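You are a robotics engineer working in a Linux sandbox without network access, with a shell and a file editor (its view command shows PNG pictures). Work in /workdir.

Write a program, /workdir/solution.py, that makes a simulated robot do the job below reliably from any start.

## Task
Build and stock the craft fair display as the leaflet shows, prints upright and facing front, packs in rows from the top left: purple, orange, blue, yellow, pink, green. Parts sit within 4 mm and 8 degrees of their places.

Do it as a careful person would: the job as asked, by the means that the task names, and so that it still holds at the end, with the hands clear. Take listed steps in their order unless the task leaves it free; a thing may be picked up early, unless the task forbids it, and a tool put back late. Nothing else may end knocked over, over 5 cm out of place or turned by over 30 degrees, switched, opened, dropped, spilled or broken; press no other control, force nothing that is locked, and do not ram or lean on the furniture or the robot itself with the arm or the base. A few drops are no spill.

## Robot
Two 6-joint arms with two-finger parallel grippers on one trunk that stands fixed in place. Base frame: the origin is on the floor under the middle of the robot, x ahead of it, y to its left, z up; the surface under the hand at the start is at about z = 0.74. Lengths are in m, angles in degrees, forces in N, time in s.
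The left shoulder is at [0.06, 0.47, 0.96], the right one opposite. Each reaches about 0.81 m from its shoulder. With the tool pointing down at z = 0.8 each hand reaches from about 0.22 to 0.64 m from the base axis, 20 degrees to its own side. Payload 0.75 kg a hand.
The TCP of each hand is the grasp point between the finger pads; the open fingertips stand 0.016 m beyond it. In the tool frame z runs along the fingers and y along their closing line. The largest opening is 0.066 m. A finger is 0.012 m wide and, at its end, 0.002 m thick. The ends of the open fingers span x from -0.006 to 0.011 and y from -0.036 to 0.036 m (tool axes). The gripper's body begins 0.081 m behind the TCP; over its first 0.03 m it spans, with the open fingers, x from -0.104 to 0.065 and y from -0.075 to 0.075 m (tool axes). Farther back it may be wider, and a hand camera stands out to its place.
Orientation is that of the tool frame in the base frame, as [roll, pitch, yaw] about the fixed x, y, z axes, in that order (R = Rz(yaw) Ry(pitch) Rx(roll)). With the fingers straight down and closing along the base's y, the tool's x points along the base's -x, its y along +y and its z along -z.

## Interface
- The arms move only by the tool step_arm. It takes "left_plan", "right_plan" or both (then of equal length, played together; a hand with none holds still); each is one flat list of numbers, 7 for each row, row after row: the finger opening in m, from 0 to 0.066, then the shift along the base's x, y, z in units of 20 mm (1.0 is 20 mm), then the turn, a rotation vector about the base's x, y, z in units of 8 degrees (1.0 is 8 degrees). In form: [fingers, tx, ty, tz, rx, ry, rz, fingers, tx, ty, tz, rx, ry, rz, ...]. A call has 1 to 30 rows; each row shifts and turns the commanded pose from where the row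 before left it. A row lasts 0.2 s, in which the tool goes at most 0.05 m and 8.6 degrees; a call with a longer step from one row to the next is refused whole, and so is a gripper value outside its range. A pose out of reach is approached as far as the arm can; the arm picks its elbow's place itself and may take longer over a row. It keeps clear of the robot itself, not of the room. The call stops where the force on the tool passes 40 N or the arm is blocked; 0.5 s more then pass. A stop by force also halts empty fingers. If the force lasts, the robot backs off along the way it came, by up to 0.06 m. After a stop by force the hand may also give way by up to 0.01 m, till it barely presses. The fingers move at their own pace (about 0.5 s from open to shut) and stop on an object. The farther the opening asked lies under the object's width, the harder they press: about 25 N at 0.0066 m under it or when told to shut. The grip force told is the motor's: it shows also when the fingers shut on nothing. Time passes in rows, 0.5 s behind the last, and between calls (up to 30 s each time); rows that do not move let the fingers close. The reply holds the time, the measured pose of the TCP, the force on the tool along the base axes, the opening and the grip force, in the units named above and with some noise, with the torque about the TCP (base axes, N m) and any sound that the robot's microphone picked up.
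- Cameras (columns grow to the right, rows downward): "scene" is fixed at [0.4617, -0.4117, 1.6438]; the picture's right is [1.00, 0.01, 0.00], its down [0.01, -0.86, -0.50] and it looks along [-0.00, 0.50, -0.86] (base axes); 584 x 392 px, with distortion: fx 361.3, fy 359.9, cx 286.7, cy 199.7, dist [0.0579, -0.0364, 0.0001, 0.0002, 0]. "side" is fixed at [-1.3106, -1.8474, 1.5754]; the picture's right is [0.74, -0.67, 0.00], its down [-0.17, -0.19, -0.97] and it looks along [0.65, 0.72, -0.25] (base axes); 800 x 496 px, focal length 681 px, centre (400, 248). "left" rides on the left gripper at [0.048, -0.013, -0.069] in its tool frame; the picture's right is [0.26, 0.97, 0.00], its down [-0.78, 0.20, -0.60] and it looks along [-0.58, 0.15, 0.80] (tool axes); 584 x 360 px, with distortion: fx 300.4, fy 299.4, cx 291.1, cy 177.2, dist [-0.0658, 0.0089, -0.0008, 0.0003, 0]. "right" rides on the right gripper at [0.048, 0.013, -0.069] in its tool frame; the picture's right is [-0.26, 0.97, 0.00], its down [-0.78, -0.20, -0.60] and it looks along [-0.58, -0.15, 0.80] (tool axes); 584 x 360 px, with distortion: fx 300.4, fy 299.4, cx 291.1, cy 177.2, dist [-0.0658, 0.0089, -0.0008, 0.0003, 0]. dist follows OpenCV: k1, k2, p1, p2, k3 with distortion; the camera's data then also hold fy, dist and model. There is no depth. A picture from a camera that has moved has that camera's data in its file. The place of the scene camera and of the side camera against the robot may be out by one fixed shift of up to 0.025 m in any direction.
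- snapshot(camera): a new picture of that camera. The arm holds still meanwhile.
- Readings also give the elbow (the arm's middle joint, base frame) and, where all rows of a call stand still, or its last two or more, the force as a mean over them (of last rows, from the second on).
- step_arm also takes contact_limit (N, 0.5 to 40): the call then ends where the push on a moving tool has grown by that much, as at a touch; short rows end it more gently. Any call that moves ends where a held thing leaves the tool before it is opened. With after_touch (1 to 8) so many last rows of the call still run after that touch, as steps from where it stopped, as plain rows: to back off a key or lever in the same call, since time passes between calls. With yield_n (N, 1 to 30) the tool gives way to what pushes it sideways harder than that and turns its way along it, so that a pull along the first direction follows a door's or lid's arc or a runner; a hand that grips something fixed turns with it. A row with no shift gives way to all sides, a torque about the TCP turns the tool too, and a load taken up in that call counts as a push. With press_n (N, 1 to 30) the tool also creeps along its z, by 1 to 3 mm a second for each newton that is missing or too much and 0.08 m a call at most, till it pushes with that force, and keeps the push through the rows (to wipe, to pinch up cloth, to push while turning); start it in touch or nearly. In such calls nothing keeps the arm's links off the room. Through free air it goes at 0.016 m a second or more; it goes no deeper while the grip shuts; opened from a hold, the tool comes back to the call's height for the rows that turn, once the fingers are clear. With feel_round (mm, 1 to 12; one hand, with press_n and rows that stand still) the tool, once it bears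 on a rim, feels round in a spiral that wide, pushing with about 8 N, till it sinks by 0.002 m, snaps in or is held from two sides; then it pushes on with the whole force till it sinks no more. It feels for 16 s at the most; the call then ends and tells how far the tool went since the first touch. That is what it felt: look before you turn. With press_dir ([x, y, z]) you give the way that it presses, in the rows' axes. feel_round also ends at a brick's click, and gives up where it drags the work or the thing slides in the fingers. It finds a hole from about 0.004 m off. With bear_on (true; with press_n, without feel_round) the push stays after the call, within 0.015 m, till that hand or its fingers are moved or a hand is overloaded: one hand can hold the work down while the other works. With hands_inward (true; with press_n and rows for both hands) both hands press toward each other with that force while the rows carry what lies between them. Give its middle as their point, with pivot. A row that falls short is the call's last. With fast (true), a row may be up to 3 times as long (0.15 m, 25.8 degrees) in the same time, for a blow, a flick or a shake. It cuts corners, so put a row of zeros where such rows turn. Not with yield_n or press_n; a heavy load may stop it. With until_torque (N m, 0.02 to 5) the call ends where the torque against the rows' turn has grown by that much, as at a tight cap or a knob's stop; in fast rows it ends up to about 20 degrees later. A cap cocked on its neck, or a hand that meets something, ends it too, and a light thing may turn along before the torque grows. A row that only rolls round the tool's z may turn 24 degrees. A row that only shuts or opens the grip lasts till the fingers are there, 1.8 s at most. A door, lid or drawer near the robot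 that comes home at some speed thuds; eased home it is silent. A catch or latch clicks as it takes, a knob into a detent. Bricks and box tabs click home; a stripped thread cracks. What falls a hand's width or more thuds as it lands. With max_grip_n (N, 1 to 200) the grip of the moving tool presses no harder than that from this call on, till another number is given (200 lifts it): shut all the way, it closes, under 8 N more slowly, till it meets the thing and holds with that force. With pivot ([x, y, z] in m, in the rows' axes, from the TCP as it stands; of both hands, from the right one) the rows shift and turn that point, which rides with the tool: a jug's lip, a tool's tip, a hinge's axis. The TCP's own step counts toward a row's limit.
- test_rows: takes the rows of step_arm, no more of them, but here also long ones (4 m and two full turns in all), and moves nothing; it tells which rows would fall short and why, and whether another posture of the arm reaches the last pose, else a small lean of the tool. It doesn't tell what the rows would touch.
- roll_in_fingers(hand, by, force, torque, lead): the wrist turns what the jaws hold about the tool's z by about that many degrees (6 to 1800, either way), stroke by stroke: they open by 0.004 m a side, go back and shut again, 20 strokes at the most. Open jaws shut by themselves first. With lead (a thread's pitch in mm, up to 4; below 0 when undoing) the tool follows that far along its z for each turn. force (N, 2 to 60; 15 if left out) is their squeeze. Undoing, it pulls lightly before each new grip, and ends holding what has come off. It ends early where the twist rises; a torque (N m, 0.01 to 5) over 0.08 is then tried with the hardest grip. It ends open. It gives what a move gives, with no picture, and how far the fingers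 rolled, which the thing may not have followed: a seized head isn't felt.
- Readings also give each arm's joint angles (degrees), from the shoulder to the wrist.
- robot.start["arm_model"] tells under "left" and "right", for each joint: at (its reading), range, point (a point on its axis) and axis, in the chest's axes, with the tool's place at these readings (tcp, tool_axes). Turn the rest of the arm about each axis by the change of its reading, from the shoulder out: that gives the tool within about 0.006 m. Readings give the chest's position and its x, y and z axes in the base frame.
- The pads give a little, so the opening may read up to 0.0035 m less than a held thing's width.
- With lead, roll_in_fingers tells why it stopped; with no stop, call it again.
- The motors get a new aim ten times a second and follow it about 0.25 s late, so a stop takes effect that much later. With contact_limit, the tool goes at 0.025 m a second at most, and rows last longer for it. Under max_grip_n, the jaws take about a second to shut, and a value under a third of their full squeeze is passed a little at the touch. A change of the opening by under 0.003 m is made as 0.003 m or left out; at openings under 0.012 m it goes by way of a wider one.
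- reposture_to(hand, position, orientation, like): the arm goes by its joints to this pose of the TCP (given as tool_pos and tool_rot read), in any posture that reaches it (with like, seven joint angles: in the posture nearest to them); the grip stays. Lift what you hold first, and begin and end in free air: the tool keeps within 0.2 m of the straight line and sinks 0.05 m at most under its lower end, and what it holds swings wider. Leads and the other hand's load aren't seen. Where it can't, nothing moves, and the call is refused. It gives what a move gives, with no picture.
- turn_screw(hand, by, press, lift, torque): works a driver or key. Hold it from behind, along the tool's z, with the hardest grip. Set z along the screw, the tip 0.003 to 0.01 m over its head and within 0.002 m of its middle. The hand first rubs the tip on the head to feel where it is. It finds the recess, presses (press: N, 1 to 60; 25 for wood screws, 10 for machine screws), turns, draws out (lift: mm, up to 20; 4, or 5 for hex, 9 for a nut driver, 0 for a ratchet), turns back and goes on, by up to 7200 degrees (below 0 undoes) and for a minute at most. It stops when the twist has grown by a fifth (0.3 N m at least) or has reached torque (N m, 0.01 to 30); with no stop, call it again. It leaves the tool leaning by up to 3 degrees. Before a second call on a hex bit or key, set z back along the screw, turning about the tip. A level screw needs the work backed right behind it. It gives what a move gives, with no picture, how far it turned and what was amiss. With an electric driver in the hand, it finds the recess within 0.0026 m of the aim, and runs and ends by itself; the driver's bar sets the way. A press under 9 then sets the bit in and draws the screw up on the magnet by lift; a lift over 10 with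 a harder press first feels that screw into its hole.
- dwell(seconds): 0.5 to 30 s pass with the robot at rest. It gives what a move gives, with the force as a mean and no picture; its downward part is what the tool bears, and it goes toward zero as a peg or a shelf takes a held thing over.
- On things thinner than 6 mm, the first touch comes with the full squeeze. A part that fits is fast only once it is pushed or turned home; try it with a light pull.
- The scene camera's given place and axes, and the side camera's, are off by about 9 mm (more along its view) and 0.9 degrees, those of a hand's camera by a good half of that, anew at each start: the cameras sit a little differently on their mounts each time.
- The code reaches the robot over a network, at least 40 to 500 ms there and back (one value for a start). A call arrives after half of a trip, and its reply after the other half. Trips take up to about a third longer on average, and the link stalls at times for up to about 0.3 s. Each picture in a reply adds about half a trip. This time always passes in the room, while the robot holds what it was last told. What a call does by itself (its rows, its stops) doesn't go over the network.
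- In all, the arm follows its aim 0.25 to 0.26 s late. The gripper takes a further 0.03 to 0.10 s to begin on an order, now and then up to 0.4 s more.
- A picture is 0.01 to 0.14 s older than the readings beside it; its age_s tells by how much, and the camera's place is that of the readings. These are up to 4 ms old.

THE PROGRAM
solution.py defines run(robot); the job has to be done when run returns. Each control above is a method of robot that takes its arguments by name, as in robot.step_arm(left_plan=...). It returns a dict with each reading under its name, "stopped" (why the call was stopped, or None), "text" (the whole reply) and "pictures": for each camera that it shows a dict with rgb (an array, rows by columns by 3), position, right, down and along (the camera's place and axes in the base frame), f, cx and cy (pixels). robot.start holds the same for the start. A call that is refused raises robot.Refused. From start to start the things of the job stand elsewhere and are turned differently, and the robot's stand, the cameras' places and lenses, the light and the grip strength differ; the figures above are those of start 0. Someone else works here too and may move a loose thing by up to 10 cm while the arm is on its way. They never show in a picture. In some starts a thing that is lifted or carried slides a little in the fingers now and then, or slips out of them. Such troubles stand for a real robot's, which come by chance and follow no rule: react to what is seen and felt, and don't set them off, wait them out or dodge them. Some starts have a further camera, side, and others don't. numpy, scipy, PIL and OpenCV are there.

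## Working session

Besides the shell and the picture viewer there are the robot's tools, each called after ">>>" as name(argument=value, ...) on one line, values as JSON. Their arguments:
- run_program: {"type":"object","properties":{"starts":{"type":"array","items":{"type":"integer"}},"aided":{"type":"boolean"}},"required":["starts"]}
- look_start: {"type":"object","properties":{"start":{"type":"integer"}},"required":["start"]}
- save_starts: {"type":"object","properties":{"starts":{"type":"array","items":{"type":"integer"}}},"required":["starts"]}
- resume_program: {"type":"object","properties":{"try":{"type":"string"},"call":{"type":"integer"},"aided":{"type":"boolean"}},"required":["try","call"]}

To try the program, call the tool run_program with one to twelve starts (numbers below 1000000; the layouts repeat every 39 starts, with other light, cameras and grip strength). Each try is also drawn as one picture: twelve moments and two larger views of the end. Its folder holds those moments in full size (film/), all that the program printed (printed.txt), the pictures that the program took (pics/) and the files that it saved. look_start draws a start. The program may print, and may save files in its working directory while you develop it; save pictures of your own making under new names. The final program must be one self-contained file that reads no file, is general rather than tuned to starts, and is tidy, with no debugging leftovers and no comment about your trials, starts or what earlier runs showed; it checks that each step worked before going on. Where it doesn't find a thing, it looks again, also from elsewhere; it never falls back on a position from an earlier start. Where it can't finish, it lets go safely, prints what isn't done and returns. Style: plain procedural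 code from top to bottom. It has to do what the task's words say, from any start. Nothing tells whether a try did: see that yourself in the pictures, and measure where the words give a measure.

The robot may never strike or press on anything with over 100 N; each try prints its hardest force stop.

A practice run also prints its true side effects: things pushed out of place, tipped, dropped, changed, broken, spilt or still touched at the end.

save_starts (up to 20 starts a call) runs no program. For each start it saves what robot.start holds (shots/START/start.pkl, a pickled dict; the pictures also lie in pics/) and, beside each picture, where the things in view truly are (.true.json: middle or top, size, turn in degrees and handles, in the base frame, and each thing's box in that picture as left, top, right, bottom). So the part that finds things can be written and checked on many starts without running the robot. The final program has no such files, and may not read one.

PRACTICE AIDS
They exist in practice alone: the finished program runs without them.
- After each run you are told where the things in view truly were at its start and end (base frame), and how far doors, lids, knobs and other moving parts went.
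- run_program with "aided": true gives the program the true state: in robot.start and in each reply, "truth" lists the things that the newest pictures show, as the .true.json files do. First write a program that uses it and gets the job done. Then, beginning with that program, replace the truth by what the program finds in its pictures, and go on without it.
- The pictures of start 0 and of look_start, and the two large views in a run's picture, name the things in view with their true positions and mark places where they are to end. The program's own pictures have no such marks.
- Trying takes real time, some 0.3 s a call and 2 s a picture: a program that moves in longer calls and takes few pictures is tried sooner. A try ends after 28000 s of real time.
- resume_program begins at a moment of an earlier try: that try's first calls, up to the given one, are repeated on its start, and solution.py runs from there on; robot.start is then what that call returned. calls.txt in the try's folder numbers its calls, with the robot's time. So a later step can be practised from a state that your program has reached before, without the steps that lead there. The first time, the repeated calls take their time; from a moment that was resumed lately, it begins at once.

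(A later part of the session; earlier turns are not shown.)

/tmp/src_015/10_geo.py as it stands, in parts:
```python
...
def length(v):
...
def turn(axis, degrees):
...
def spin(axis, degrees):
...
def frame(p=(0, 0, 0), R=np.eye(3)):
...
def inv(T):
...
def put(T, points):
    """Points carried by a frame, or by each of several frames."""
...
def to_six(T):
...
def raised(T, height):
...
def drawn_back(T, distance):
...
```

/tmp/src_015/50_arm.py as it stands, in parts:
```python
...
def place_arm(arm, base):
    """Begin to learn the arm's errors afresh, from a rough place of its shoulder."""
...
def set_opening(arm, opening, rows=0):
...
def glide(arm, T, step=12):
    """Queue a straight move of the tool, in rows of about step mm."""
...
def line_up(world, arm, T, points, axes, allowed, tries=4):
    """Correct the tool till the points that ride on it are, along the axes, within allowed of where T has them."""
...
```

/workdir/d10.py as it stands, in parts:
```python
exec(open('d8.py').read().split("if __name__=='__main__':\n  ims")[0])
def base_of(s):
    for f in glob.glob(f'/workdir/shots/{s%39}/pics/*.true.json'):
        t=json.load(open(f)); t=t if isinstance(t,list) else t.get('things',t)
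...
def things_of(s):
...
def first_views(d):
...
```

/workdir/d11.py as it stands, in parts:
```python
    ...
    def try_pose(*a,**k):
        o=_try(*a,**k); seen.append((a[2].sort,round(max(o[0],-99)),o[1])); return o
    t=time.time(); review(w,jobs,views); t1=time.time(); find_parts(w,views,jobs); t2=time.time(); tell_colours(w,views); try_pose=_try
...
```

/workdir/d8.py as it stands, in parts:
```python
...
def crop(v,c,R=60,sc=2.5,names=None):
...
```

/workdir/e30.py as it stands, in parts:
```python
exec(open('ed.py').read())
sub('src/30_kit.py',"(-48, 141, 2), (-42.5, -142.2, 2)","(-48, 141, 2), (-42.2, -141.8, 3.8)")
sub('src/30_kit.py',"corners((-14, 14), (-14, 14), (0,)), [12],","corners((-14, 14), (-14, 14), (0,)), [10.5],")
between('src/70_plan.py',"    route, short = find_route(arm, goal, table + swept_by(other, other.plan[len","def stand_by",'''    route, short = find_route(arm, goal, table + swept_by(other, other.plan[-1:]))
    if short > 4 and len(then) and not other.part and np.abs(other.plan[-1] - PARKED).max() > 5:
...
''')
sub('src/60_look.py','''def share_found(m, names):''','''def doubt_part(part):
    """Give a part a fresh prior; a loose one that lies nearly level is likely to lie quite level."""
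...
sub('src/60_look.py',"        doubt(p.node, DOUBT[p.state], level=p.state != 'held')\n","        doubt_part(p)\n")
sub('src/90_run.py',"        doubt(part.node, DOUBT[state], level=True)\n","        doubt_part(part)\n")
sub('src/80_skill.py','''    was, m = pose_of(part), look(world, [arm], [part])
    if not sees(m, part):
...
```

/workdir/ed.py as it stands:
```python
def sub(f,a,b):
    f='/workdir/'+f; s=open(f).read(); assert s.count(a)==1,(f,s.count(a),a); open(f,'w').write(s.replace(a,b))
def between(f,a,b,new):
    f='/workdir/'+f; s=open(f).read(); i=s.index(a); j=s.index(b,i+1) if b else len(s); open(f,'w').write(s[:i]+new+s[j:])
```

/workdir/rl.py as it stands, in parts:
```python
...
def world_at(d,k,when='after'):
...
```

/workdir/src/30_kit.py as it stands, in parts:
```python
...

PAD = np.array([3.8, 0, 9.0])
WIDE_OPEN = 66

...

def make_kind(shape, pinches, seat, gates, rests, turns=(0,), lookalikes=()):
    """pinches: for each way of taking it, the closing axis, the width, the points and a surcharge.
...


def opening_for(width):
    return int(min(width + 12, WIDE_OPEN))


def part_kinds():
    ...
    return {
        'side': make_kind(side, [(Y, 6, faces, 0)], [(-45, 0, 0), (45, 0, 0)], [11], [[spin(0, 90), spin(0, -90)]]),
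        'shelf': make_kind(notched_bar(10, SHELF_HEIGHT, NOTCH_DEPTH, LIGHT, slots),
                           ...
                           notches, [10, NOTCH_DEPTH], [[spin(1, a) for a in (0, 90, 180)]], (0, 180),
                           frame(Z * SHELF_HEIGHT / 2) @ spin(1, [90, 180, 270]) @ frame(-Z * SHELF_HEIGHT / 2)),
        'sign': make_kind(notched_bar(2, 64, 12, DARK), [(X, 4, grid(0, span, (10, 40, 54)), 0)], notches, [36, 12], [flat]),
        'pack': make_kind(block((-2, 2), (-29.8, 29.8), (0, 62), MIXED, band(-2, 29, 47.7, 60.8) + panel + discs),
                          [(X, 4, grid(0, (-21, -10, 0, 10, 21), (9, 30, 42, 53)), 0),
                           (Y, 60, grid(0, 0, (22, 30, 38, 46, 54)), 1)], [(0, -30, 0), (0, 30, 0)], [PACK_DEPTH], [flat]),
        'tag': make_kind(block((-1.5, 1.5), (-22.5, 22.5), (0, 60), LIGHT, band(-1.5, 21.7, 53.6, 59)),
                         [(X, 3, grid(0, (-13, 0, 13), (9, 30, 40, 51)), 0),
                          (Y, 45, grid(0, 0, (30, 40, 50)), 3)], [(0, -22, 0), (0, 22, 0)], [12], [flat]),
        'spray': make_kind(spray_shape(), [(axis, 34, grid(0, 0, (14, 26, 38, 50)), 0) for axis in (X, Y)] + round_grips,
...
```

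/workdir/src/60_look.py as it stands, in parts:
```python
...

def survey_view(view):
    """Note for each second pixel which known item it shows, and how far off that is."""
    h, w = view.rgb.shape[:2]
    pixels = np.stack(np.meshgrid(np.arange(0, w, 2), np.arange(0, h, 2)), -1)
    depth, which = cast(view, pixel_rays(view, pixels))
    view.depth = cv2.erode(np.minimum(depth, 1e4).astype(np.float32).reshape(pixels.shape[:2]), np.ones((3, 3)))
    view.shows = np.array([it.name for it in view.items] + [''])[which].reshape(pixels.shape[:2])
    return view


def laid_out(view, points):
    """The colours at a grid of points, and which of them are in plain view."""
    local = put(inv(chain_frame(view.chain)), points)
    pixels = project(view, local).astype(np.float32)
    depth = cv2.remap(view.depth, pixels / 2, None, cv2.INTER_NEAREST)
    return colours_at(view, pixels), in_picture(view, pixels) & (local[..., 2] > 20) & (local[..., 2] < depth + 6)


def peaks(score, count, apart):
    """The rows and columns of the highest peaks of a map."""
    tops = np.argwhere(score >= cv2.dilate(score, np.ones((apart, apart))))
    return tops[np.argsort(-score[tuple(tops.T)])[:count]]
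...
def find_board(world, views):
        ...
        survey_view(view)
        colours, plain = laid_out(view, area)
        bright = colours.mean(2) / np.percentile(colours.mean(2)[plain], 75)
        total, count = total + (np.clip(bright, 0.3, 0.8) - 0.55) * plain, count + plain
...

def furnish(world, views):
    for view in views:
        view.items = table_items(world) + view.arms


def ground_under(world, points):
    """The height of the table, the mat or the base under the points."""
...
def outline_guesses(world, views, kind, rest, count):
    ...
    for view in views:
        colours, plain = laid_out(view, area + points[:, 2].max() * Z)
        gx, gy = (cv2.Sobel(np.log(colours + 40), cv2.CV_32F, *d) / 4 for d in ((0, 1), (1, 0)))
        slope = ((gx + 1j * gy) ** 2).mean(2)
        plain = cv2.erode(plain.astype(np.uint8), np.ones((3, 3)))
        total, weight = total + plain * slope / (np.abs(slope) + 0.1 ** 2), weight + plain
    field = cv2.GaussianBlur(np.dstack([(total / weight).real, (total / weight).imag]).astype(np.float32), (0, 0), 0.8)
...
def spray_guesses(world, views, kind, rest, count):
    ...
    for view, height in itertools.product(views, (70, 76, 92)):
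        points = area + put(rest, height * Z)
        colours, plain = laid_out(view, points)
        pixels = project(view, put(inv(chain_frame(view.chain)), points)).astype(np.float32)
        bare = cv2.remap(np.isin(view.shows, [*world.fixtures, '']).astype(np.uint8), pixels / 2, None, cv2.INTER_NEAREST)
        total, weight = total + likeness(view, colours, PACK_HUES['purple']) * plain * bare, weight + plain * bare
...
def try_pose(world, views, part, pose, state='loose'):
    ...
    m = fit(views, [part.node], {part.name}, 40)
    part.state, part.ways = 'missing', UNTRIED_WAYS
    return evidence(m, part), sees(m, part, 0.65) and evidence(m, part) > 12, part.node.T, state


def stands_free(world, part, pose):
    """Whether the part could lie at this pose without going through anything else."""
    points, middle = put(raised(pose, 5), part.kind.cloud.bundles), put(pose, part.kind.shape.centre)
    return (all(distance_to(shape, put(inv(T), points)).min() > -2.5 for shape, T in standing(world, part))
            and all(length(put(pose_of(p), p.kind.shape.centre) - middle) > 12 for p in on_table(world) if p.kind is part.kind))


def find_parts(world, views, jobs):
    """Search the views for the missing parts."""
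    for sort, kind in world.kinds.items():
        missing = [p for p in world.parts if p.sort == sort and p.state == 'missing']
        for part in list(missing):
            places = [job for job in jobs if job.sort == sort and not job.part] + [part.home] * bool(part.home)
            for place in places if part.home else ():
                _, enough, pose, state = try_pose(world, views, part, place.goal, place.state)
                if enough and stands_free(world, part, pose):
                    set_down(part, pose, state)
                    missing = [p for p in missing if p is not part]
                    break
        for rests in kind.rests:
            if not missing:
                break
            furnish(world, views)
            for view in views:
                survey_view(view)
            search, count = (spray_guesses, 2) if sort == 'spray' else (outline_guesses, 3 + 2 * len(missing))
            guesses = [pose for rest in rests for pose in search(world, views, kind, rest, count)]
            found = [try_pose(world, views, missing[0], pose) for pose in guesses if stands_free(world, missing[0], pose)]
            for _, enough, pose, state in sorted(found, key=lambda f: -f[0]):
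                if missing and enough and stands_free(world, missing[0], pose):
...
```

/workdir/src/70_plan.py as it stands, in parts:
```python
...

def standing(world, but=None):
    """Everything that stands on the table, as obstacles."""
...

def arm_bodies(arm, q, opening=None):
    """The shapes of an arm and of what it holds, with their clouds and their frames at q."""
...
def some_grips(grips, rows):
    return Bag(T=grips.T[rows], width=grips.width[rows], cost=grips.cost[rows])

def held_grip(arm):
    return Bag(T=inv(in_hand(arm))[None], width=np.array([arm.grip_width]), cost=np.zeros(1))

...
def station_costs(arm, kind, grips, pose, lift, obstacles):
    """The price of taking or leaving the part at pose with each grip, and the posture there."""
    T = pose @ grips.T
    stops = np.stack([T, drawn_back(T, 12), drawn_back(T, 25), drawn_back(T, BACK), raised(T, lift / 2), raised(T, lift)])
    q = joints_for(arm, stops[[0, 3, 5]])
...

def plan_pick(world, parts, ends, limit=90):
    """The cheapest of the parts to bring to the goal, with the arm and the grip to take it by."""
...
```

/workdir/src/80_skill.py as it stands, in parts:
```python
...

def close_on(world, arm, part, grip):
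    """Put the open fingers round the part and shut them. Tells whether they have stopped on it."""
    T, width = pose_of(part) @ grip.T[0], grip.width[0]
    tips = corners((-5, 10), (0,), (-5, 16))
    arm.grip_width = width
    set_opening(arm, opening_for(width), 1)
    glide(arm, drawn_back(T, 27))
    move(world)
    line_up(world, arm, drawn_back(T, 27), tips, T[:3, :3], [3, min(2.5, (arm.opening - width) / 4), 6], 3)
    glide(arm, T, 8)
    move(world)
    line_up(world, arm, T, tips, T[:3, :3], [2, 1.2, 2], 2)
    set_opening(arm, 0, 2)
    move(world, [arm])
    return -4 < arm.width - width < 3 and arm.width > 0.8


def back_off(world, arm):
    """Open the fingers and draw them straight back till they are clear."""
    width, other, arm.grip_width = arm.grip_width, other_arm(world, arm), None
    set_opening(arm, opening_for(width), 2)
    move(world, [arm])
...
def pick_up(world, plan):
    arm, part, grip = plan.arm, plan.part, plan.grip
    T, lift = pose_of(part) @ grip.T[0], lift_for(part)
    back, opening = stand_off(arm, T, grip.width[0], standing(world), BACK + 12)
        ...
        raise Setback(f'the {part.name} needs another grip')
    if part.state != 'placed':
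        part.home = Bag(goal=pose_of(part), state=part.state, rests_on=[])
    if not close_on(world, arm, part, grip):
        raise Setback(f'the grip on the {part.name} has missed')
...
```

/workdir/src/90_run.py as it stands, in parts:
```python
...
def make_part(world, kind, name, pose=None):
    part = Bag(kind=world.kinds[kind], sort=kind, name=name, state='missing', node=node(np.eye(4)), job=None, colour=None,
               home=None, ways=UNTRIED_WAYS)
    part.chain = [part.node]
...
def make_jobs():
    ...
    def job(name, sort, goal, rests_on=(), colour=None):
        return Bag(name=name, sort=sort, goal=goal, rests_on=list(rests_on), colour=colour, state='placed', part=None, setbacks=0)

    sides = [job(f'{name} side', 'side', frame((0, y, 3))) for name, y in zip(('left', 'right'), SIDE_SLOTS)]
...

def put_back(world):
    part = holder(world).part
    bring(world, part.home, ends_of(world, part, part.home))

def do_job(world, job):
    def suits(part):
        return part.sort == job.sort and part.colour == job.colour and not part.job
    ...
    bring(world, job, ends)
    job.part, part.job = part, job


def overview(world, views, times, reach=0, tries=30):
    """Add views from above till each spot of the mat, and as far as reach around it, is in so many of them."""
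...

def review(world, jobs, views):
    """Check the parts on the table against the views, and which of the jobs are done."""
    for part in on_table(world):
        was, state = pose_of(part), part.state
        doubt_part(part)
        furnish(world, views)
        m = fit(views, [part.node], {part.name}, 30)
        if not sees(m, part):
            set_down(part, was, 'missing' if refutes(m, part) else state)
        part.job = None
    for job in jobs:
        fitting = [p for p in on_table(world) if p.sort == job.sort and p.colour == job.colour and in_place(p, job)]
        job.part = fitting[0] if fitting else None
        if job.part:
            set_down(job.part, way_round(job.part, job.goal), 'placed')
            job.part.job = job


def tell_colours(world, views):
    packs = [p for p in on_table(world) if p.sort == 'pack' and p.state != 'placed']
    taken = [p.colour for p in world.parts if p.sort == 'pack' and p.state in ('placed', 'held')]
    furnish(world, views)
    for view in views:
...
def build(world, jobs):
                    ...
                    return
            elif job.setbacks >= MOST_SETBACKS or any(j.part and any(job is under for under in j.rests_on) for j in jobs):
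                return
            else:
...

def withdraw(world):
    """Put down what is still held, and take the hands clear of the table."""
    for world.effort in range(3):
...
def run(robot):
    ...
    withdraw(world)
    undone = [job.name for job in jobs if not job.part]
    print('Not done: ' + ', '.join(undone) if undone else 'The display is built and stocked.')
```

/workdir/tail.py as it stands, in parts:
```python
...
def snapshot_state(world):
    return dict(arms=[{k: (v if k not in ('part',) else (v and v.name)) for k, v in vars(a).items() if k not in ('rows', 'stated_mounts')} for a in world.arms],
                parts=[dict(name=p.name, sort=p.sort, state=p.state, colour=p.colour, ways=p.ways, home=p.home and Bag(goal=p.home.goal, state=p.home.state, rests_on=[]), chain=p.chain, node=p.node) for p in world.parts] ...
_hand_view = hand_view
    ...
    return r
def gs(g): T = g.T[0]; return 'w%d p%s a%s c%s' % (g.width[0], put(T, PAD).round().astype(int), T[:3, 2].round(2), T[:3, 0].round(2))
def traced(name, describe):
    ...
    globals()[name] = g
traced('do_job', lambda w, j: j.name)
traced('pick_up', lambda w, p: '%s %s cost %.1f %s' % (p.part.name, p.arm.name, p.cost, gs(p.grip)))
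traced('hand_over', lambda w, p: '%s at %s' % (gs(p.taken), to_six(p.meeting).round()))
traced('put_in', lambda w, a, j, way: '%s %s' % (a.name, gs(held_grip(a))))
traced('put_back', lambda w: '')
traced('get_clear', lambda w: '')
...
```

```bash
cd /workdir && export OMP_NUM_THREADS=1; cat > e31.py <<'EOF'
exec(open('ed.py').read())
between('src/60_look.py',"def survey_view(view):","def laid_out",'''def survey_view(view):
    """Note for each second pixel which known item it shows and how far off that is,
    and for each pixel whether known things account for an edge there."""
    h, w = view.rgb.shape[:2]
    pixels = np.stack(np.meshgrid(np.arange(0, w, 2), np.arange(0, h, 2)), -1)
    depth, which = cast(view, pixel_rays(view, pixels))
    view.depth = cv2.erode(np.minimum(depth, 1e4).astype(np.float32).reshape(pixels.shape[:2]), np.ones((3, 3)))
    view.shows = np.array([it.name for it in view.items] + [''])[which].reshape(pixels.shape[:2])
    busy = np.kron(~np.isin(view.shows, ['table', 'mat', 'base', '']), np.ones((2, 2), np.uint8))
    edged = [k for k, it in enumerate(view.items) if len(it.shape.p)]
    if edged:
        busy[tuple(np.round(edge_samples(view, edged, 1.5).pixel).astype(int).T[::-1])] = 1
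    view.accounted = cv2.dilate(busy, np.ones((4, 4)))
    return view


def accounted(view, pixels):
    return cv2.remap(view.accounted, pixels.astype(np.float32), None, cv2.INTER_NEAREST) > 0


''')
sub('src/60_look.py','''    """The colours at a grid of points, and which of them are in plain view."""''','''    """The colours at a grid of points, which of them are in plain view, and their pixels."""''')
sub('src/60_look.py',"& (local[..., 2] < depth + 6)\n","& (local[..., 2] < depth + 6), pixels\n")
sub('src/60_look.py',"        colours, plain = laid_out(view, area)\n","        colours, plain, _ = laid_out(view, area)\n")
sub('src/60_look.py',"        colours, plain = laid_out(view, area + points[:, 2].max() * Z)\n","        colours, plain, pixels = laid_out(view, area + points[:, 2].max() * Z)\n")
sub('src/60_look.py',"        plain = cv2.erode(plain.astype(np.uint8), np.ones((3, 3)))\n","        plain = cv2.erode((plain & ~accounted(view, pixels)).astype(np.uint8), np.ones((3, 3)))\n")
sub('src/60_look.py','''        points = area + put(rest, height * Z)
        colours, plain = laid_out(view, points)
        pixels = project(view, put(inv(chain_frame(view.chain)), points)).astype(np.float32)
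''','''        colours, plain, pixels = laid_out(view, area + put(rest, height * Z))
''')
sub('src/60_look.py','''    part.state, part.ways = 'missing', UNTRIED_WAYS
''','''    part.state, part.ways = 'missing', UNTRIED_WAYS
    for v in np.unique(m.view) if m and state == 'loose' and part.sort != 'spray' else ():
        m.name[np.flatnonzero(m.view == v)[accounted(views[v], m.pixel[None, m.view == v])[0]]] = ''
''')
between('src/60_look.py',"def find_parts(world, views, jobs):",None,'''def find_parts(world, views, jobs):
    """Search the views for the missing parts: first where they belong, then everywhere."""
    def take_best(part, guesses):
        found = [try_pose(world, views, part, pose, state) for pose, state in guesses if stands_free(world, part, pose)]
        for _, enough, pose, state in sorted(found, key=lambda f: -f[0]):
            if enough and stands_free(world, part, pose):
                set_down(part, pose, state)
                return survey(world, views)

    survey(world, views)
    for part in [p for p in world.parts if p.state == 'missing' and p.home]:
        places = [part.home] + [job for job in jobs if job.sort == part.sort and not job.part]
        take_best(part, [(place.goal, place.state) for place in places])
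    for sort, kind in world.kinds.items():
        search, count = (spray_guesses, 2) if sort == 'spray' else (outline_guesses, 4)
        for part in [p for p in world.parts if p.sort == sort and p.state == 'missing']:
            for rests in kind.rests:
                if part.state == 'missing':
                    take_best(part, [(pose, 'loose') for rest in rests for pose in search(world, views, kind, rest, count)])
            if part.state == 'missing':
                break
''')
sub('src/60_look.py','''def ground_under(world, points):''','''def survey(world, views):
    furnish(world, views)
    for view in views:
        survey_view(view)


def ground_under(world, points):''')
sub('src/90_run.py','''    furnish(world, views)
    for view in views:
        survey_view(view)
''','''    survey(world, views)
''')
sub('src/90_run.py','''        furnish(world, views)
        short = (np.full(spots.shape[:2], times) - sum(laid_out(survey_view(view), spots)[1] for view in views)).clip(0)''','''        survey(world, views)
        short = (np.full(spots.shape[:2], times) - sum(laid_out(view, spots)[1] for view in views)).clip(0)''')
EOF
python e31.py; sed -i 's/seen.append((a\[2\].sort,round(max(o\[0\],-99)),o\[1\]))/seen.append((a[2].name,round(max(o[0],-99)),o[1]))/; s/\[::-1\]\[:7\]\] for k in (.shelf.,.spray.)/[::-1][:3]] for k in ("shelf 1","shelf 2","shelf 3","spray")/' d11.py; python d11.py runs/016_start{23,27,38,21,33,9}
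```

```text
016_start23 17 views 24.1 s True 0.62 [823, 706, 494] [706, 436, 431] [-84, -99, -99] [123, 121, 120]
      shelf 0.2 y0 t0/0 | shelf 0.1 y0 t0/0 | MISSING shelf 3 | spray 0.3 y-1 t0/0
016_start27 16 views 21.2 s True 0.68 [674, 426, 310] [310, 211, 144] [-94, -95] [82, 78, 77]
      shelf 0.3 y0 t1/0 | shelf 0.2 y-0 t0/0 | MISSING shelf 3 | spray 0.8 y-1 t0/0
016_start38 13 views 19.7 s True 0.68 [492, 307, 296] [294, 184, 141] [-12, -23, -55] [129, 129, 123]
      shelf 0.5 y-0 t0/0 | shelf 0.4 y0 t2/0 | MISSING shelf 3 | spray 1.1 y-1 t0/0
016_start21 14 views 25.4 s True 0.64 [569, 496, 463] [496, 463, 315] [463, 284, 283] [-37, -51, -61]
      shelf 0.7 y-0 t0/0 | shelf 0.4 y0 t1/0 | shelf 0.4 y0 t1/0 | MISSING spray
016_start33 8 views 18.8 s True 0.67 [342, 322, 233] [322, 233, 223] [233, 149, 119] [53, 52, 45]
      shelf 0.4 y0 t0/0 | shelf 1.8 y-0 t1/0 | shelf 0.8 y-0 t2/0 | spray 0.4 y2 t0/0
016_start9 6 views 16.9 s True 0.68 [184, 164, 107] [164, 107, 106] [69, 60, -38] [41, 41, 38]
      shelf 0.3 y-0 t1/0 | shelf 2.0 y-1 t0/0 | shelf 0.5 y-0 t88/90 | spray 1.3 y-0 t1/0
```

```bash
cd /workdir && export OMP_NUM_THREADS=1; cat > d21.py <<'EOF'
exec(open('d10.py').read().split("if __name__=='__main__':\n  ims=[]\n  for r in sys")[0])
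ims=[]
for r in sys.argv[1:]:
    d=data(r); s=int(r.split('start')[1]); views=first_views(d); w=make_world(Bag(start=ST)); jobs=make_jobs()
    for a,b in zip(w.arms,world_at(d,3).arms): a.first_base=b.first_base
    tr=sorted([t for t in things_of(s) if 'shelf' in t[0]],key=lambda t:t[1][0]); S=[p for p in w.parts if p.sort=='shelf']
    P=[frame(c,turn(Z,yaw-90 if abs(yaw-90)<90 else yaw+90))@spin(1,tilt)@frame(-11*Z) for n,c,yaw,tilt in tr]
    for p,T in zip(S[:2],P): set_down(p,T,'loose')
    survey(w,views); p=S[2]; T=P[2]
    for rest in p.kind.rests[0][:1]:
        G=outline_guesses(w,views,p.kind,rest,12); print(r,tr[2][1:],[(*put(g,11*Z)[:2].round().astype(int).tolist(),round(np.degrees(np.arctan2(g[1,1],g[0,1]))%180)) for g in G])
    e,ok,T2,_=try_pose(w,views,p,T); p.state='loose'; furnish(w,views); m=fit(views,[p.node],{p.name},0); print(e,ok,to_six(inv(T)@T2),share_found(m,[p.name]),m.found[m.faint].mean(),m.faint.sum())
    row=[x for x in [crop(v,put(T2,11*Z),90,1.9,[p.name]) for v in views] if x is not None][:4]
    ims+=row+[np.zeros((8,8,3),np.uint8)]*(4-len(row))
montage(ims,4,'v/m.png',1)
EOF
python d21.py 016_start{23,27,38}
```

```text
016_start23 (array([135., 312.,  10.]), 97.0, 18) [(142, 312, 96), (169, -549, 0), (133, -549, 0), (217, 420, 90), (220, -363, 92), (217, -348, 94), (262, 9, 90), (262, -15, 90), (262, -66, 90), (148, 246, 98), (-227, 66, 90), (-227, 27, 90)]
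437.6 True [ 0.13  0.7  -0.05  2.17 -0.46  0.85] (np.float64(0.8966101694915254), np.int64(590)) 0.9787735849056604 424
016_start27 (array([136., 271.,  10.]), -100.0, 14) [(139, 270, 80), (169, -546, 0), (217, 423, 90), (226, -372, 90), (154, 348, 80), (253, 57, 90), (253, 78, 90), (-227, 18, 90), (-230, -12, 90), (256, 156, 90), (253, 120, 88), (250, 15, 90)]
443.75 True [ 0.27 -0.81  0.01 -2.36 -0.99 -1.12] (np.float64(0.9182948490230906), np.int64(563)) 0.9817708333333334 384
016_start38 (array([136., 257.,  10.]), 79.0, 14) [(139, 255, 80), (223, 423, 90), (220, -348, 92), (58, -555, 0), (76, -555, 0), (151, 321, 80), (121, -555, 2), (154, 333, 80), (241, 99, 90), (238, 81, 96), (-242, 138, 88), (250, -3, 90)]
375.95000000000005 True [ 0.64 -0.88 -0.15 -2.57 -1.62 -0.26] (np.float64(0.8221343873517787), np.int64(506)) 0.9927184466019418 412
```

View /workdir/v/m.png

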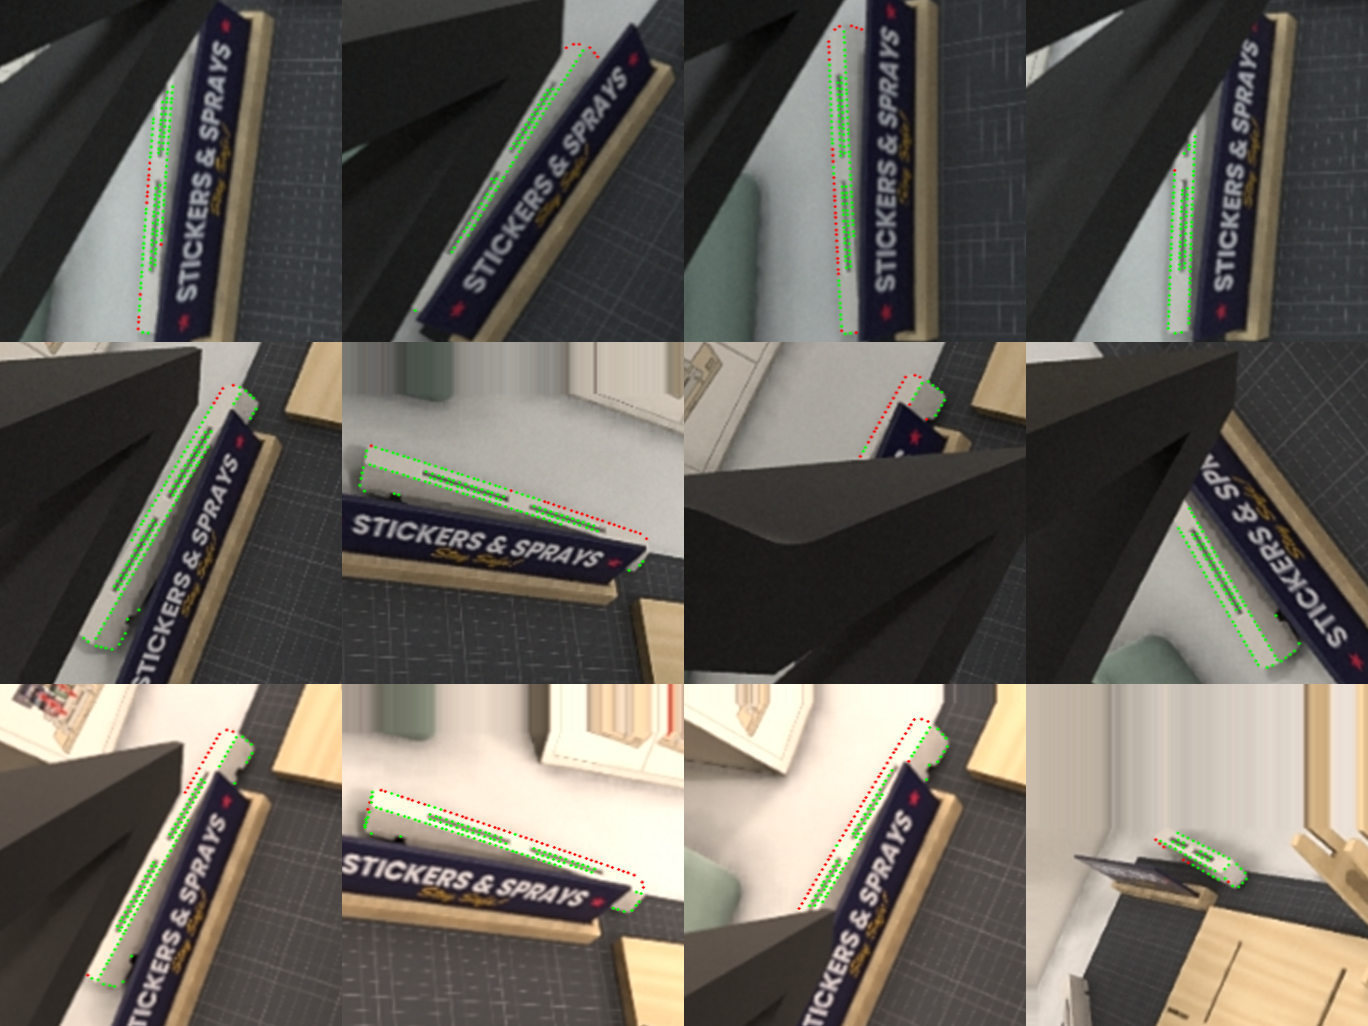

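```bash
cd /workdir && export OMP_NUM_THREADS=1; cat > e32.py <<'EOF'
exec(open('ed.py').read())
sub('src/60_look.py',"for pose, state in guesses if stands_free(world, part, pose)]","for pose, state in guesses\n                 if stands_free(world, part, raised(pose, 10))]")
EOF
python e32.py; python d11.py runs/016_start{23,27,38}; cat > d22.py <<'EOF'
exec(open('d10.py').read().split("if __name__=='__main__':\n  ims=[]\n  for r in sys")[0])
r='016_start21'; d=data(r); views=first_views(d); w=make_world(Bag(start=ST))
for a,b in zip(w.arms,world_at(d,3).arms): a.first_base=b.first_base
survey(w,views); p=next(p for p in w.parts if p.name=='spray'); c=np.array([195,-241,17.]); print([t for t in things_of(21) if 'spray' in t[0]])
import json
print([t for f in glob.glob('shots/21/pics/*scene*.true.json') for t in json.load(open(f))['things'] if 'spray' in t['name']])
for rest in p.kind.rests[1]: print([put(g,84*Z).round() for g in spray_guesses(w,views,p.kind,rest,2)[::16]])
ims=[x for x in [crop(v,c,50,3.3) for v in views] if x is not None]
montage(ims,4,'v/m.png',1)
EOF
python d22.py
```

```text
016_start23 17 views 27.6 s True 0.63 [823, 706, 494] [706, 441, 436] [441, -47, -31] [123, 121, 120]
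      shelf 0.2 y0 t0/0 | shelf 0.1 y0 t0/0 | shelf 0.4 y0 t18/18 | spray 0.3 y-1 t0/0
016_start27 16 views 27.1 s True 0.68 [674, 446, 426] [446, 310, 250] [310, 211, 144] [82, 78, 77]
      shelf 0.3 y0 t1/0 | shelf 0.4 y-1 t13/14 | shelf 0.2 y-0 t0/0 | spray 0.8 y-1 t0/0
016_start38 13 views 24.8 s True 0.68 [492, 383, 307] [383, 294, 190] [294, 184, 141] [129, 129, 123]
      shelf 0.5 y-0 t0/0 | shelf 0.6 y0 t13/14 | shelf 0.4 y0 t2/0 | spray 1.1 y-1 t0/0
[('purple tester spray', array([ 195., -241.,   17.]), 0.0, 90)]
[{'name': 'purple tester spray', 'centre': [0.74, -0.185, 0.765], 'size': [0.049, 0.034, 0.102], 'yaw': 0.0, 'tilt': 90, 'foot_top_z': [0.74, 0.789], 'box': [384, 247, 432, 273]}]
[array([ 220., -243.,    9.])]
[array([ 226., -249.,    9.])]
[array([ 223., -237.,    9.])]
```

View /workdir/v/m.png

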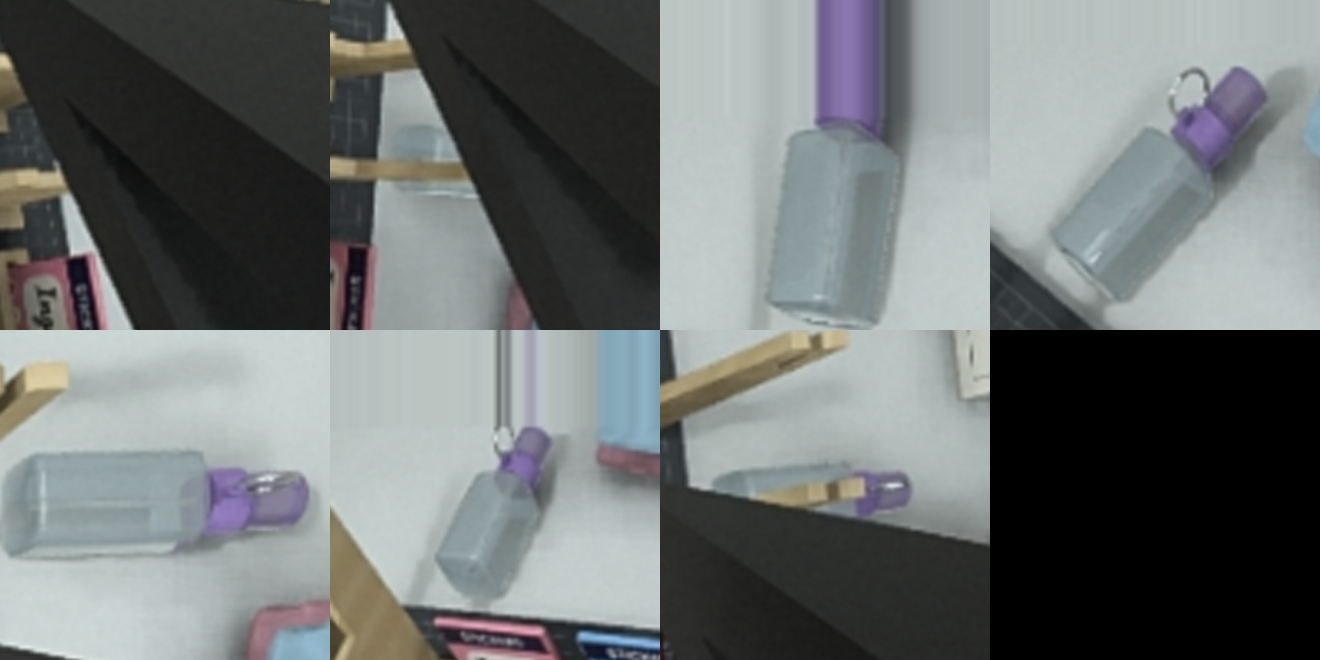

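```bash
cd /workdir && export OMP_NUM_THREADS=1; cat > e33.py <<'EOF'
exec(open('ed.py').read())
# ---- kit: grips
between('src/30_kit.py',"def make_kind(","def opening_for",'''def make_grips(bulk, pinches, sink=0):
    """pinches: for each way of taking the part, the closing axis, the width, the points and a surcharge.
    With sink, the points lie off its faces, and the fingertips go on by so much, down to what it lies on."""
    frames, widths, costs = [], [], []
    for axis, width, points, surcharge in pinches:
        reference = Z if abs(axis[2]) < 0.5 else X
        ways = turn(axis, np.arange(0, 360, 15.0)) @ reference
        for y in (axis, -axis):
            R = np.stack([np.cross(y, ways), np.broadcast_to(y, ways.shape), ways], -1)
            frames.append((frame(points[:, None], R) @ frame(-PAD)).reshape(-1, 4, 4))
            widths += [width] * len(frames[-1])
            costs += [surcharge] * len(frames[-1])
    frames, widths = np.concatenate(frames), np.array(widths)
    room = np.where((distance_to(bulk, put(frames, FINGERTIP)) < 3.5) | (sink == 0), 8.0, 0)
    for side, back in itertools.product((-1, 1), (0, 20)):
        close_in(room, make_cloud(palm_skin(side)), drawn_back(frames, back), [(bulk, np.eye(4))])
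    for width, back in itertools.product(np.unique(widths), (0, 12, 24)):
        spare = np.where(widths == width, 2.0, -1)
        close_in(spare, hand_shape(1, opening_for(width)).cloud, drawn_back(frames, back), [(bulk, np.eye(4))])
        room[(widths == width) & (spare < 2 - 1.5 * bool(sink))] = 0
    keep = room >= 8
    return Bag(T=frames[keep], width=widths[keep], cost=np.array(costs)[keep], lean=np.eye(4), sink=sink)


def make_kind(shape, pinches, seat, gates, rests, turns=(0,), lookalikes=(), by_rim=(), leans=()):
    """seat: the points that go into its slot; gates: the heights over its place at which it may catch on a rim;
    rests: the ways in which it can lie on the table, in groups, the likelier first; turns: its equal ways round;
    lookalikes: the other ways round in which it has nearly the same outline; by_rim: pinches for when it lies flat;
    leans: angles about its length from which the closing fingers roll it straight."""
    bulk = getattr(shape, 'bulk', shape)
    grips = make_grips(bulk, pinches)
    shifts = [Bag(**dict(vars(grips), cost=grips.cost + 4, lean=frame(shape.centre) @ spin(1, a) @ frame(-shape.centre)))
              for a in leans]
    if by_rim:
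        out = np.outer([-1, 1], shape.half == shape.half.min()) * (shape.half.min() + length(FINGERTIP - PAD) + 2)
        shifts.append(make_grips(bulk, [(axis, width, (points[:, None] + out).reshape(-1, 3), surcharge)
                                        for axis, width, points, surcharge in by_rim], 2 * shape.half.min() + 3))
    return Bag(shape=shape, bulk=bulk, cloud=make_cloud(skin(bulk.solids, 6)), seat=np.array(seat, float), gates=gates,
               depth=gates[0], rests=rests, turns=turns, lookalikes=list(lookalikes), grips=grips, makeshifts=shifts)


''')
sub('src/30_kit.py',"PAD = np.array([3.8, 0, 9.0])\n","PAD, FINGERTIP = np.array([3.8, 0, 9.0]), np.array([3.8, 0, 16.2])\n")
sub('src/30_kit.py',"[11], [[spin(0, 90), spin(0, -90)]]),","""[11], [[spin(0, 90), spin(0, -90)]],
                          by_rim=[(Z, 47, grid(-10, 0, 23.5), 0), (Z, 57, grid(-28, 0, 28.5), 2), (X, 32, grid(54.8, 0, 79), 3)]),""")
sub('src/30_kit.py',"@ frame(-Z * SHELF_HEIGHT / 2)),","@ frame(-Z * SHELF_HEIGHT / 2),\n                           leans=(-16, 16)),")
sub('src/30_kit.py',"notches, [36, 12], [flat]),","notches, [36, 12], [flat],\n                          by_rim=[(Z, 64, grid(0, (-60, -30, 0, 30, 60), 32), 0)]),")
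sub('src/30_kit.py',"[PACK_DEPTH], [flat]),","[PACK_DEPTH], [flat],\n                          by_rim=[(Y, 60, grid(0, 0, (16, 31, 46)), 0), (Z, 62, grid(0, (-15, 0, 15), 31), 2)]),")
sub('src/30_kit.py',"[12], [flat]),","[12], [flat],\n                         by_rim=[(Y, 45, grid(0, 0, (16, 30, 44)), 0), (Z, 60, grid(0, 0, 30), 2)]),")
# ---- planning
sub('src/70_plan.py',"    return Bag(T=grips.T[rows], width=grips.width[rows], cost=grips.cost[rows])","    return Bag(T=grips.T[rows], width=grips.width[rows], cost=grips.cost[rows], lean=grips.lean, sink=grips.sink)")
sub('src/70_plan.py',"width=np.array([arm.grip_width]), cost=np.zeros(1))","width=np.array([arm.grip_width]), cost=np.zeros(1), lean=np.eye(4), sink=0)")
sub('src/70_plan.py',"    T = pose @ grips.T\n","    T = pose @ grips.lean @ grips.T\n")
between('src/70_plan.py',"def plan_pick(",None,'''def ways_to_take(world, part, pose, obstacles):
    """For each arm and each set of grips: the price of taking the part at pose with each grip, and the posture."""
    for arm, grips in itertools.product(world.arms, [part.kind.grips] + part.kind.makeshifts * (part.state == 'loose')):
        yield arm, grips, *station_costs(arm, part.kind, grips, pose, lift_for(part), obstacles)


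def plan_pick(world, parts, ends, limit=90):
    """The cheapest of the parts to bring to the goal, with the arm and the grip to take it by."""
    best, starts = None, []
    for part in parts:
        for arm, grips, cost, q in ways_to_take(world, part, pose_of(part), standing(world, part)):
            starts.append((cost + grip_costs(part.kind, grips), q, part, arm, grips))
            if not grips.sink:
                total = cost + grips.cost - part.kind.grips.cost + ends[arm.name].cost + swing_cost(q, ends[arm.name].q)
                if total.min() < limit:
                    limit = total.min()
                    best = Bag(cost=limit, part=part, arm=arm, grip=some_grips(grips, [total.argmin()]), taken=None)
    for twice in (False, True):
        for cost, q, part, arm, grips in sorted(starts, key=lambda s: s[0].min()):
            if cost.min() + HANDOVER_COST * (1 + 3 * twice) < limit:
                plan = plan_from(world, part, arm, grips, cost, q, ends, limit, twice)
                if plan:
                    best, limit = plan, plan.cost
    return best
''')
between('src/70_plan.py',"def standing(","def arm_bodies",'''def fixed(world):
    """What stands fast, as obstacles."""
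    return [(shape, np.eye(4)) for shape in [*world.fixtures.values(), *world.room]] + \\
        [(world.stand, world.arms[0].first_base @ inv(world.arms[0].shoulder))]


def bulks(parts):
    return [(p.kind.bulk, pose_of(p)) for p in parts]


def standing(world, but=None):
    return fixed(world) + bulks(p for p in on_table(world) if p is not but)


''')
# ---- skills
between('src/80_skill.py',"def close_on(","def back_off",'''def close_on(world, arm, part, grip):
    """Put the open fingers round the part and shut them. Tells whether they have stopped on it."""
    T, width = pose_of(part) @ grip.lean @ grip.T[0], grip.width[0]
    tips, spare = corners((-5, 10), (0,), (-5, 16)), opening_for(width) - width
    arm.grip_width = width
    set_opening(arm, opening_for(width), 1)
    glide(arm, drawn_back(T, 27))
    move(world)
    line_up(world, arm, drawn_back(T, 27), tips, T[:3, :3], [3, np.clip(spare / 4, 1.2, 2.5), 6], 3)
    glide(arm, T, 8)
    move(world)
    line_up(world, arm, T, tips, T[:3, :3], [2, min(spare / 5, 1.2), 2], 2 + 2 * bool(grip.sink))
    if grip.sink:
        glide(arm, drawn_back(T, -grip.sink), 3)
        move(world, [arm])
    set_opening(arm, 0, 2)
    move(world, [arm])
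    return -4 < arm.width - width < 3 and arm.width > 0.8


''')
sub('src/80_skill.py',"    T, lift = pose_of(part) @ grip.T[0], lift_for(part)","    T, lift = pose_of(part) @ grip.lean @ grip.T[0], lift_for(part)")
sub('src/80_skill.py','''    if part.state != 'placed':
        part.home = Bag(goal=pose_of(part), state=part.state, rests_on=[])
''','''    if part.state == 'loose' and part.kind.stands:
        part.home = None
''')
sub('src/80_skill.py','''    if part.state == 'loose' and part.kind.stands:
        part.home = None
''','')
# ---- looking
between('src/60_look.py',"def stands_free(","def find_parts",'''def stands_free(world, part, pose):
    """Whether the part could lie at this pose without going through anything else."""
    others = [p for p in on_table(world) if p is not part]
    points, middle = put(raised(pose, 5), part.kind.cloud.bundles), put(pose, part.kind.shape.centre)
    solids = [(shape, np.eye(4)) for shape in world.fixtures.values()] + bulks(others)
    return (all(distance_to(shape, put(inv(T), points)).min() > -2.5 for shape, T in solids)
            and all(length(put(pose_of(p), p.kind.shape.centre) - middle) > 12 for p in others if p.kind is part.kind))


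''')
sub('src/60_look.py',"    for part in [p for p in world.parts if p.state == 'missing' and p.home]:\n        places = [part.home] + [job for job in jobs if job.sort == part.sort and not job.part]\n",
 "    for part in [p for p in world.parts if p.state == 'missing' and p.seen]:\n        places = [part.home] * bool(part.home) + [job for job in jobs if job.sort == part.sort and not job.part]\n")
# ---- run
sub('src/90_run.py',"               home=None, ways=UNTRIED_WAYS)","               home=None, seen=False, ways=UNTRIED_WAYS)")
between('src/90_run.py',"def put_back(world):","def do_job",'''def put_back(world, jobs):
    """Put the held part into its holder, or else on a free spot of the mat."""
    part = holder(world).part
    place = part.home or free_spot(world, jobs, part)
    bring(world, place, ends_of(world, part, place))


def surroundings_at(world, jobs, part):
    """What will stand on the table when the part's turn comes at the latest."""
    earlier = jobs[:max(k for k, job in enumerate(jobs) if job.sort == part.sort)]
    staying = [p for p in on_table(world) if p is not part and all(p.sort != job.sort for job in earlier)]
    return fixed(world) + bulks(staying) + [(world.kinds[job.sort].bulk, job.goal) for job in earlier]


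def lies_well(world, jobs, part, pose):
    """Whether the part could wait at this pose: out of the display's way, and easy to take when it is needed."""
    room = np.full(1, 20.0)
    close_in(room, part.kind.cloud, pose[None], [(world.kinds[job.sort].bulk, job.goal) for job in jobs if not job.part])
    return room[0] >= 20 and any(cost.min() < 9 for _, _, cost, _ in ways_to_take(world, part, pose, surroundings_at(world, jobs, part)))


def free_spot(world, jobs, part):
    """A place on the mat where the part can stand till it is needed."""
    rng, count = np.random.default_rng(world.effort), 400
    poses = frame(rng.uniform([-165, -410, 0], [20, 410, 0], (count, 3)), turn(Z, -90 * (part.sort == 'spray')))
    room = np.minimum(420 - np.abs(poses[:, 1, 3]) - part.kind.shape.half[1] + 60, 75)
    close_in(room, part.kind.cloud, poses, standing(world, part)[2:] + [(world.kinds[job.sort].bulk, job.goal) for job in jobs])
    order = np.argsort(np.abs(poses[:, 1, 3] - pose_of(part)[1, 3]) / 30 - room)
    pose = next((poses[k] for k in order[:10] if room[k] > 15 and lies_well(world, jobs, part, poses[k])), poses[order[0]])
    return Bag(goal=pose, state='loose', rests_on=[])


def carry(world, plan, place, ends):
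    pick_up(world, plan)
    if plan.taken:
        hand_over(world, plan)
    bring(world, place, ends)


def clear_the_way(world, jobs, job):
    """Move a loose part to a free spot if the job would shut it in. Tells whether one was moved."""
    for part in on_table(world):
        if part.state == 'loose' and not part.home and part.sort != job.sort and not lies_well(world, jobs, part, pose_of(part)):
            place = free_spot(world, jobs, part)
            ends = ends_of(world, part, place)
            plan = plan_pick(world, [part], ends, 60)
            if plan:
                carry(world, plan, place, ends)
                return True
    return False


''')
between('src/90_run.py',"def do_job(world, job):","def overview",'''def do_job(world, jobs, job):
    def suits(part):
        return part.sort == job.sort and part.colour == job.colour and not part.job

    if holder(world) and (not suits(holder(world).part) or job.setbacks % 4 == 3):
        put_back(world, jobs)
    if holder(world):
        part = holder(world).part
        bring(world, job, ends_of(world, part, job))
    elif job.setbacks < 3 and clear_the_way(world, jobs, job):
        return
    else:
        parts = [p for p in on_table(world) if suits(p)]
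        if not parts:
            raise Setback('the part is not found')
        urgent = [p for p in parts if p.state != 'stored' and len(parts) > 1 and not lies_well(world, jobs, p, pose_of(p))]
        ends = ends_of(world, (urgent or parts)[0], job)
        plan = plan_pick(world, urgent, ends) or plan_pick(world, parts, ends)
        if plan is None:
            raise Setback('no way to take the part')
        part = plan.part
        carry(world, plan, job, ends)
    job.part, part.job = part, job


''')
between('src/90_run.py',"def review(","def tell_colours",'''def review(world, jobs, views):
    """Check the parts on the table against the views, and which of the jobs are done."""
    for part in on_table(world):
        was, state = pose_of(part), part.state
        doubt_part(part)
        furnish(world, views)
        m = seek(views, part, [], set(), [(0.25, 0), (1, 0), (3, 0)])
        shift = length(put(pose_of(part), part.kind.cloud.bundles) - put(was, part.kind.cloud.bundles)).max()
        if not sees(m, part) or (state != 'loose' and shift < 3):
            set_down(part, was, 'missing' if refutes(m, part) else state)
        part.seen = True
    for job in reversed(jobs):
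        fitting = [p for p in on_table(world) if p.sort == job.sort and p.colour == job.colour and in_place(p, job)]
        laden = job.part and any(j.part and any(job is under for under in j.rests_on) for j in jobs)
        job.part, job.askew = fitting[0] if fitting else job.part if laden else None, not fitting
        if job.part:
            set_down(job.part, way_round(job.part, job.goal), 'placed')
    for part in world.parts:
        part.job = next((job for job in jobs if job.part is part), None)


''')
sub('src/90_run.py',"state='placed', part=None, setbacks=0)","state='placed', part=None,\n                   askew=False, setbacks=0)")
sub('src/90_run.py',"    job.part, part.job = part, job\n","    job.part, job.askew, part.job = part, False, job\n")
sub('src/90_run.py',"            elif job.setbacks >= MOST_SETBACKS or any(j.part and any(job is under for under in j.rests_on) for j in jobs):\n","            elif job.setbacks >= MOST_SETBACKS:\n")
sub('src/90_run.py',"                do_job(world, job)\n","                do_job(world, jobs, job)\n")
sub('src/90_run.py',"def withdraw(world):","def withdraw(world, jobs):")
sub('src/90_run.py',"                put_back(world)\n","                put_back(world, jobs)\n")
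sub('src/90_run.py',"    withdraw(world)\n","    withdraw(world, jobs)\n")
sub('src/90_run.py',"if not job.part]\n    print(","if not job.part or job.askew]\n    print(")
sub('tail.py',"traced('do_job', lambda w, j: j.name)","traced('do_job', lambda w, js, j: j.name)")
sub('tail.py',"traced('put_back', lambda w: '')","traced('put_back', lambda w, js: '')")
sub('tail.py',"def gs(g): T = g.T[0]; return 'w%d p%s a%s c%s' % (g.width[0],","def gs(g): T = g.T[0]; return 'lean%d sink%d w%d p%s a%s c%s' % (to_six(g.lean)[4], g.sink, g.width[0],")
sub('tail.py',"traced('put_in', lambda w, a, j, way: '%s %s' % (a.name, gs(held_grip(a))))","traced('put_in', lambda w, a, j, way: '%s %s to %s' % (a.name, gs(held_grip(a)), j.goal[:3, 3].round()))")
sub('tail.py',"colour=p.colour, ways=p.ways,","colour=p.colour, ways=p.ways, seen=p.seen,")
EOF
python e33.py; grep -n "standing(world)\[" src/*.py; cat > p2.py <<'EOF'
# offline planning over true layouts
exec(open('d10.py').read().split("if __name__=='__main__':\n  ims=[]\n  for r in sys")[0])
def true_world(s):
    w=make_world(Bag(start=ST)); jobs=make_jobs(); B=frame(base_of(s))
    for a in w.arms: place_arm(a,inv(B)@a.shoulder); a.q=PARKED.copy(); a.plan=[a.q]
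    S=[p for p in w.parts if p.sort=='shelf']
    for n,c,yaw,tilt in things_of(s):
        if 'shelf' in n: set_down(S.pop(0),frame(c,turn(Z,yaw-90 if abs(yaw-90)<90 else yaw+90))@spin(1,tilt)@frame(-11*Z),'loose')
        if 'spray' in n:
            p=next(p for p in w.parts if p.sort=='spray')
            set_down(p,frame(c,turn(Z,yaw+180*bool(tilt)))@spin(1,-tilt)@frame((-7.7,0,-51)),'loose')
    for p,c in zip([p for p in w.parts if p.sort=='pack'],['purple','green','yellow','orange','pink','blue']): p.colour=c
    return w,jobs
out=[]
def carry(world,plan,place,ends):
    g=plan.grip; out.append('%s%s:%.0f%s%s%s'%('PARK%s'%place.goal[:2,3].round() if place.state=='loose' else '',plan.part.sort[:4],plan.cost,plan.arm.name[0],'H' if plan.taken else '','L' if np.abs(to_six(g.lean)[4])>1 else 'T' if g.sink else ''))
    set_down(plan.part,place.goal,place.state)
if sys.argv[0].endswith('p2.py'):
  for k,v in K.items(): print(k,len(v.grips.T),[len(g.T) for g in v.makeshifts],end='; ')
  print()
  for s in eval(sys.argv[1]):
    w,jobs=true_world(s); out=[]; t=time.time()
    for _ in range(20):
        job=next((j for j in jobs if not j.part),None)
        if job is None: break
        try: do_job(w,jobs,job)
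        except Setback as e: out.append('FAIL %s %s'%(job.name,e)); break
    print(s,'%.0fs'%(time.time()-t),' '.join(out),flush=True)
EOF
python p2.py '[23,27,38,33,21,29]'
```

```text
src/90_run.py:172:        short *= np.all([distance_to(shape, put(inv(T), spots)) > 12 for shape, T in standing(world)[3:]], 0)
side 922 [60]; shelf 1232 [1232, 1232]; sign 1100 [100]; pack 1184 [120]; tag 720 [80]; spray 564 []; 
23 4s side:14rH side:4r shel:5l shel:7l shel:18lL sign:4l pack:13rH pack:10r pack:12rH pack:8r pack:12rH pack:6r spra:4r tag:3l
27 4s side:14rH side:4r shel:5l shel:7l shel:14lL sign:4l pack:14rH pack:10r pack:12rH pack:8r pack:12rH pack:5r spra:3r tag:3l
38 4s side:16rH side:4r shel:5l shel:9l shel:13lL sign:4l pack:13rH pack:10r pack:12rH pack:8r pack:12rH pack:5r spra:3r tag:3l
33 5s PARK[-165.  -14.]spra:4l side:13rH side:4r shel:5l shel:6l shel:7l sign:3l pack:13rH pack:17rH pack:12rH pack:8r pack:12rH pack:5r spra:3r tag:2l
21 5s side:16rH side:4r shel:5l shel:7l shel:29l sign:26lH pack:13rH pack:11r pack:12rH pack:8r pack:12rH pack:5r FAIL tester spray no way to take the part
29 4s side:16rH side:6r shel:5l shel:6l shel:12l sign:3l pack:13rH pack:13rH pack:12rH pack:8r pack:12rH pack:5r spra:4r tag:3l
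```

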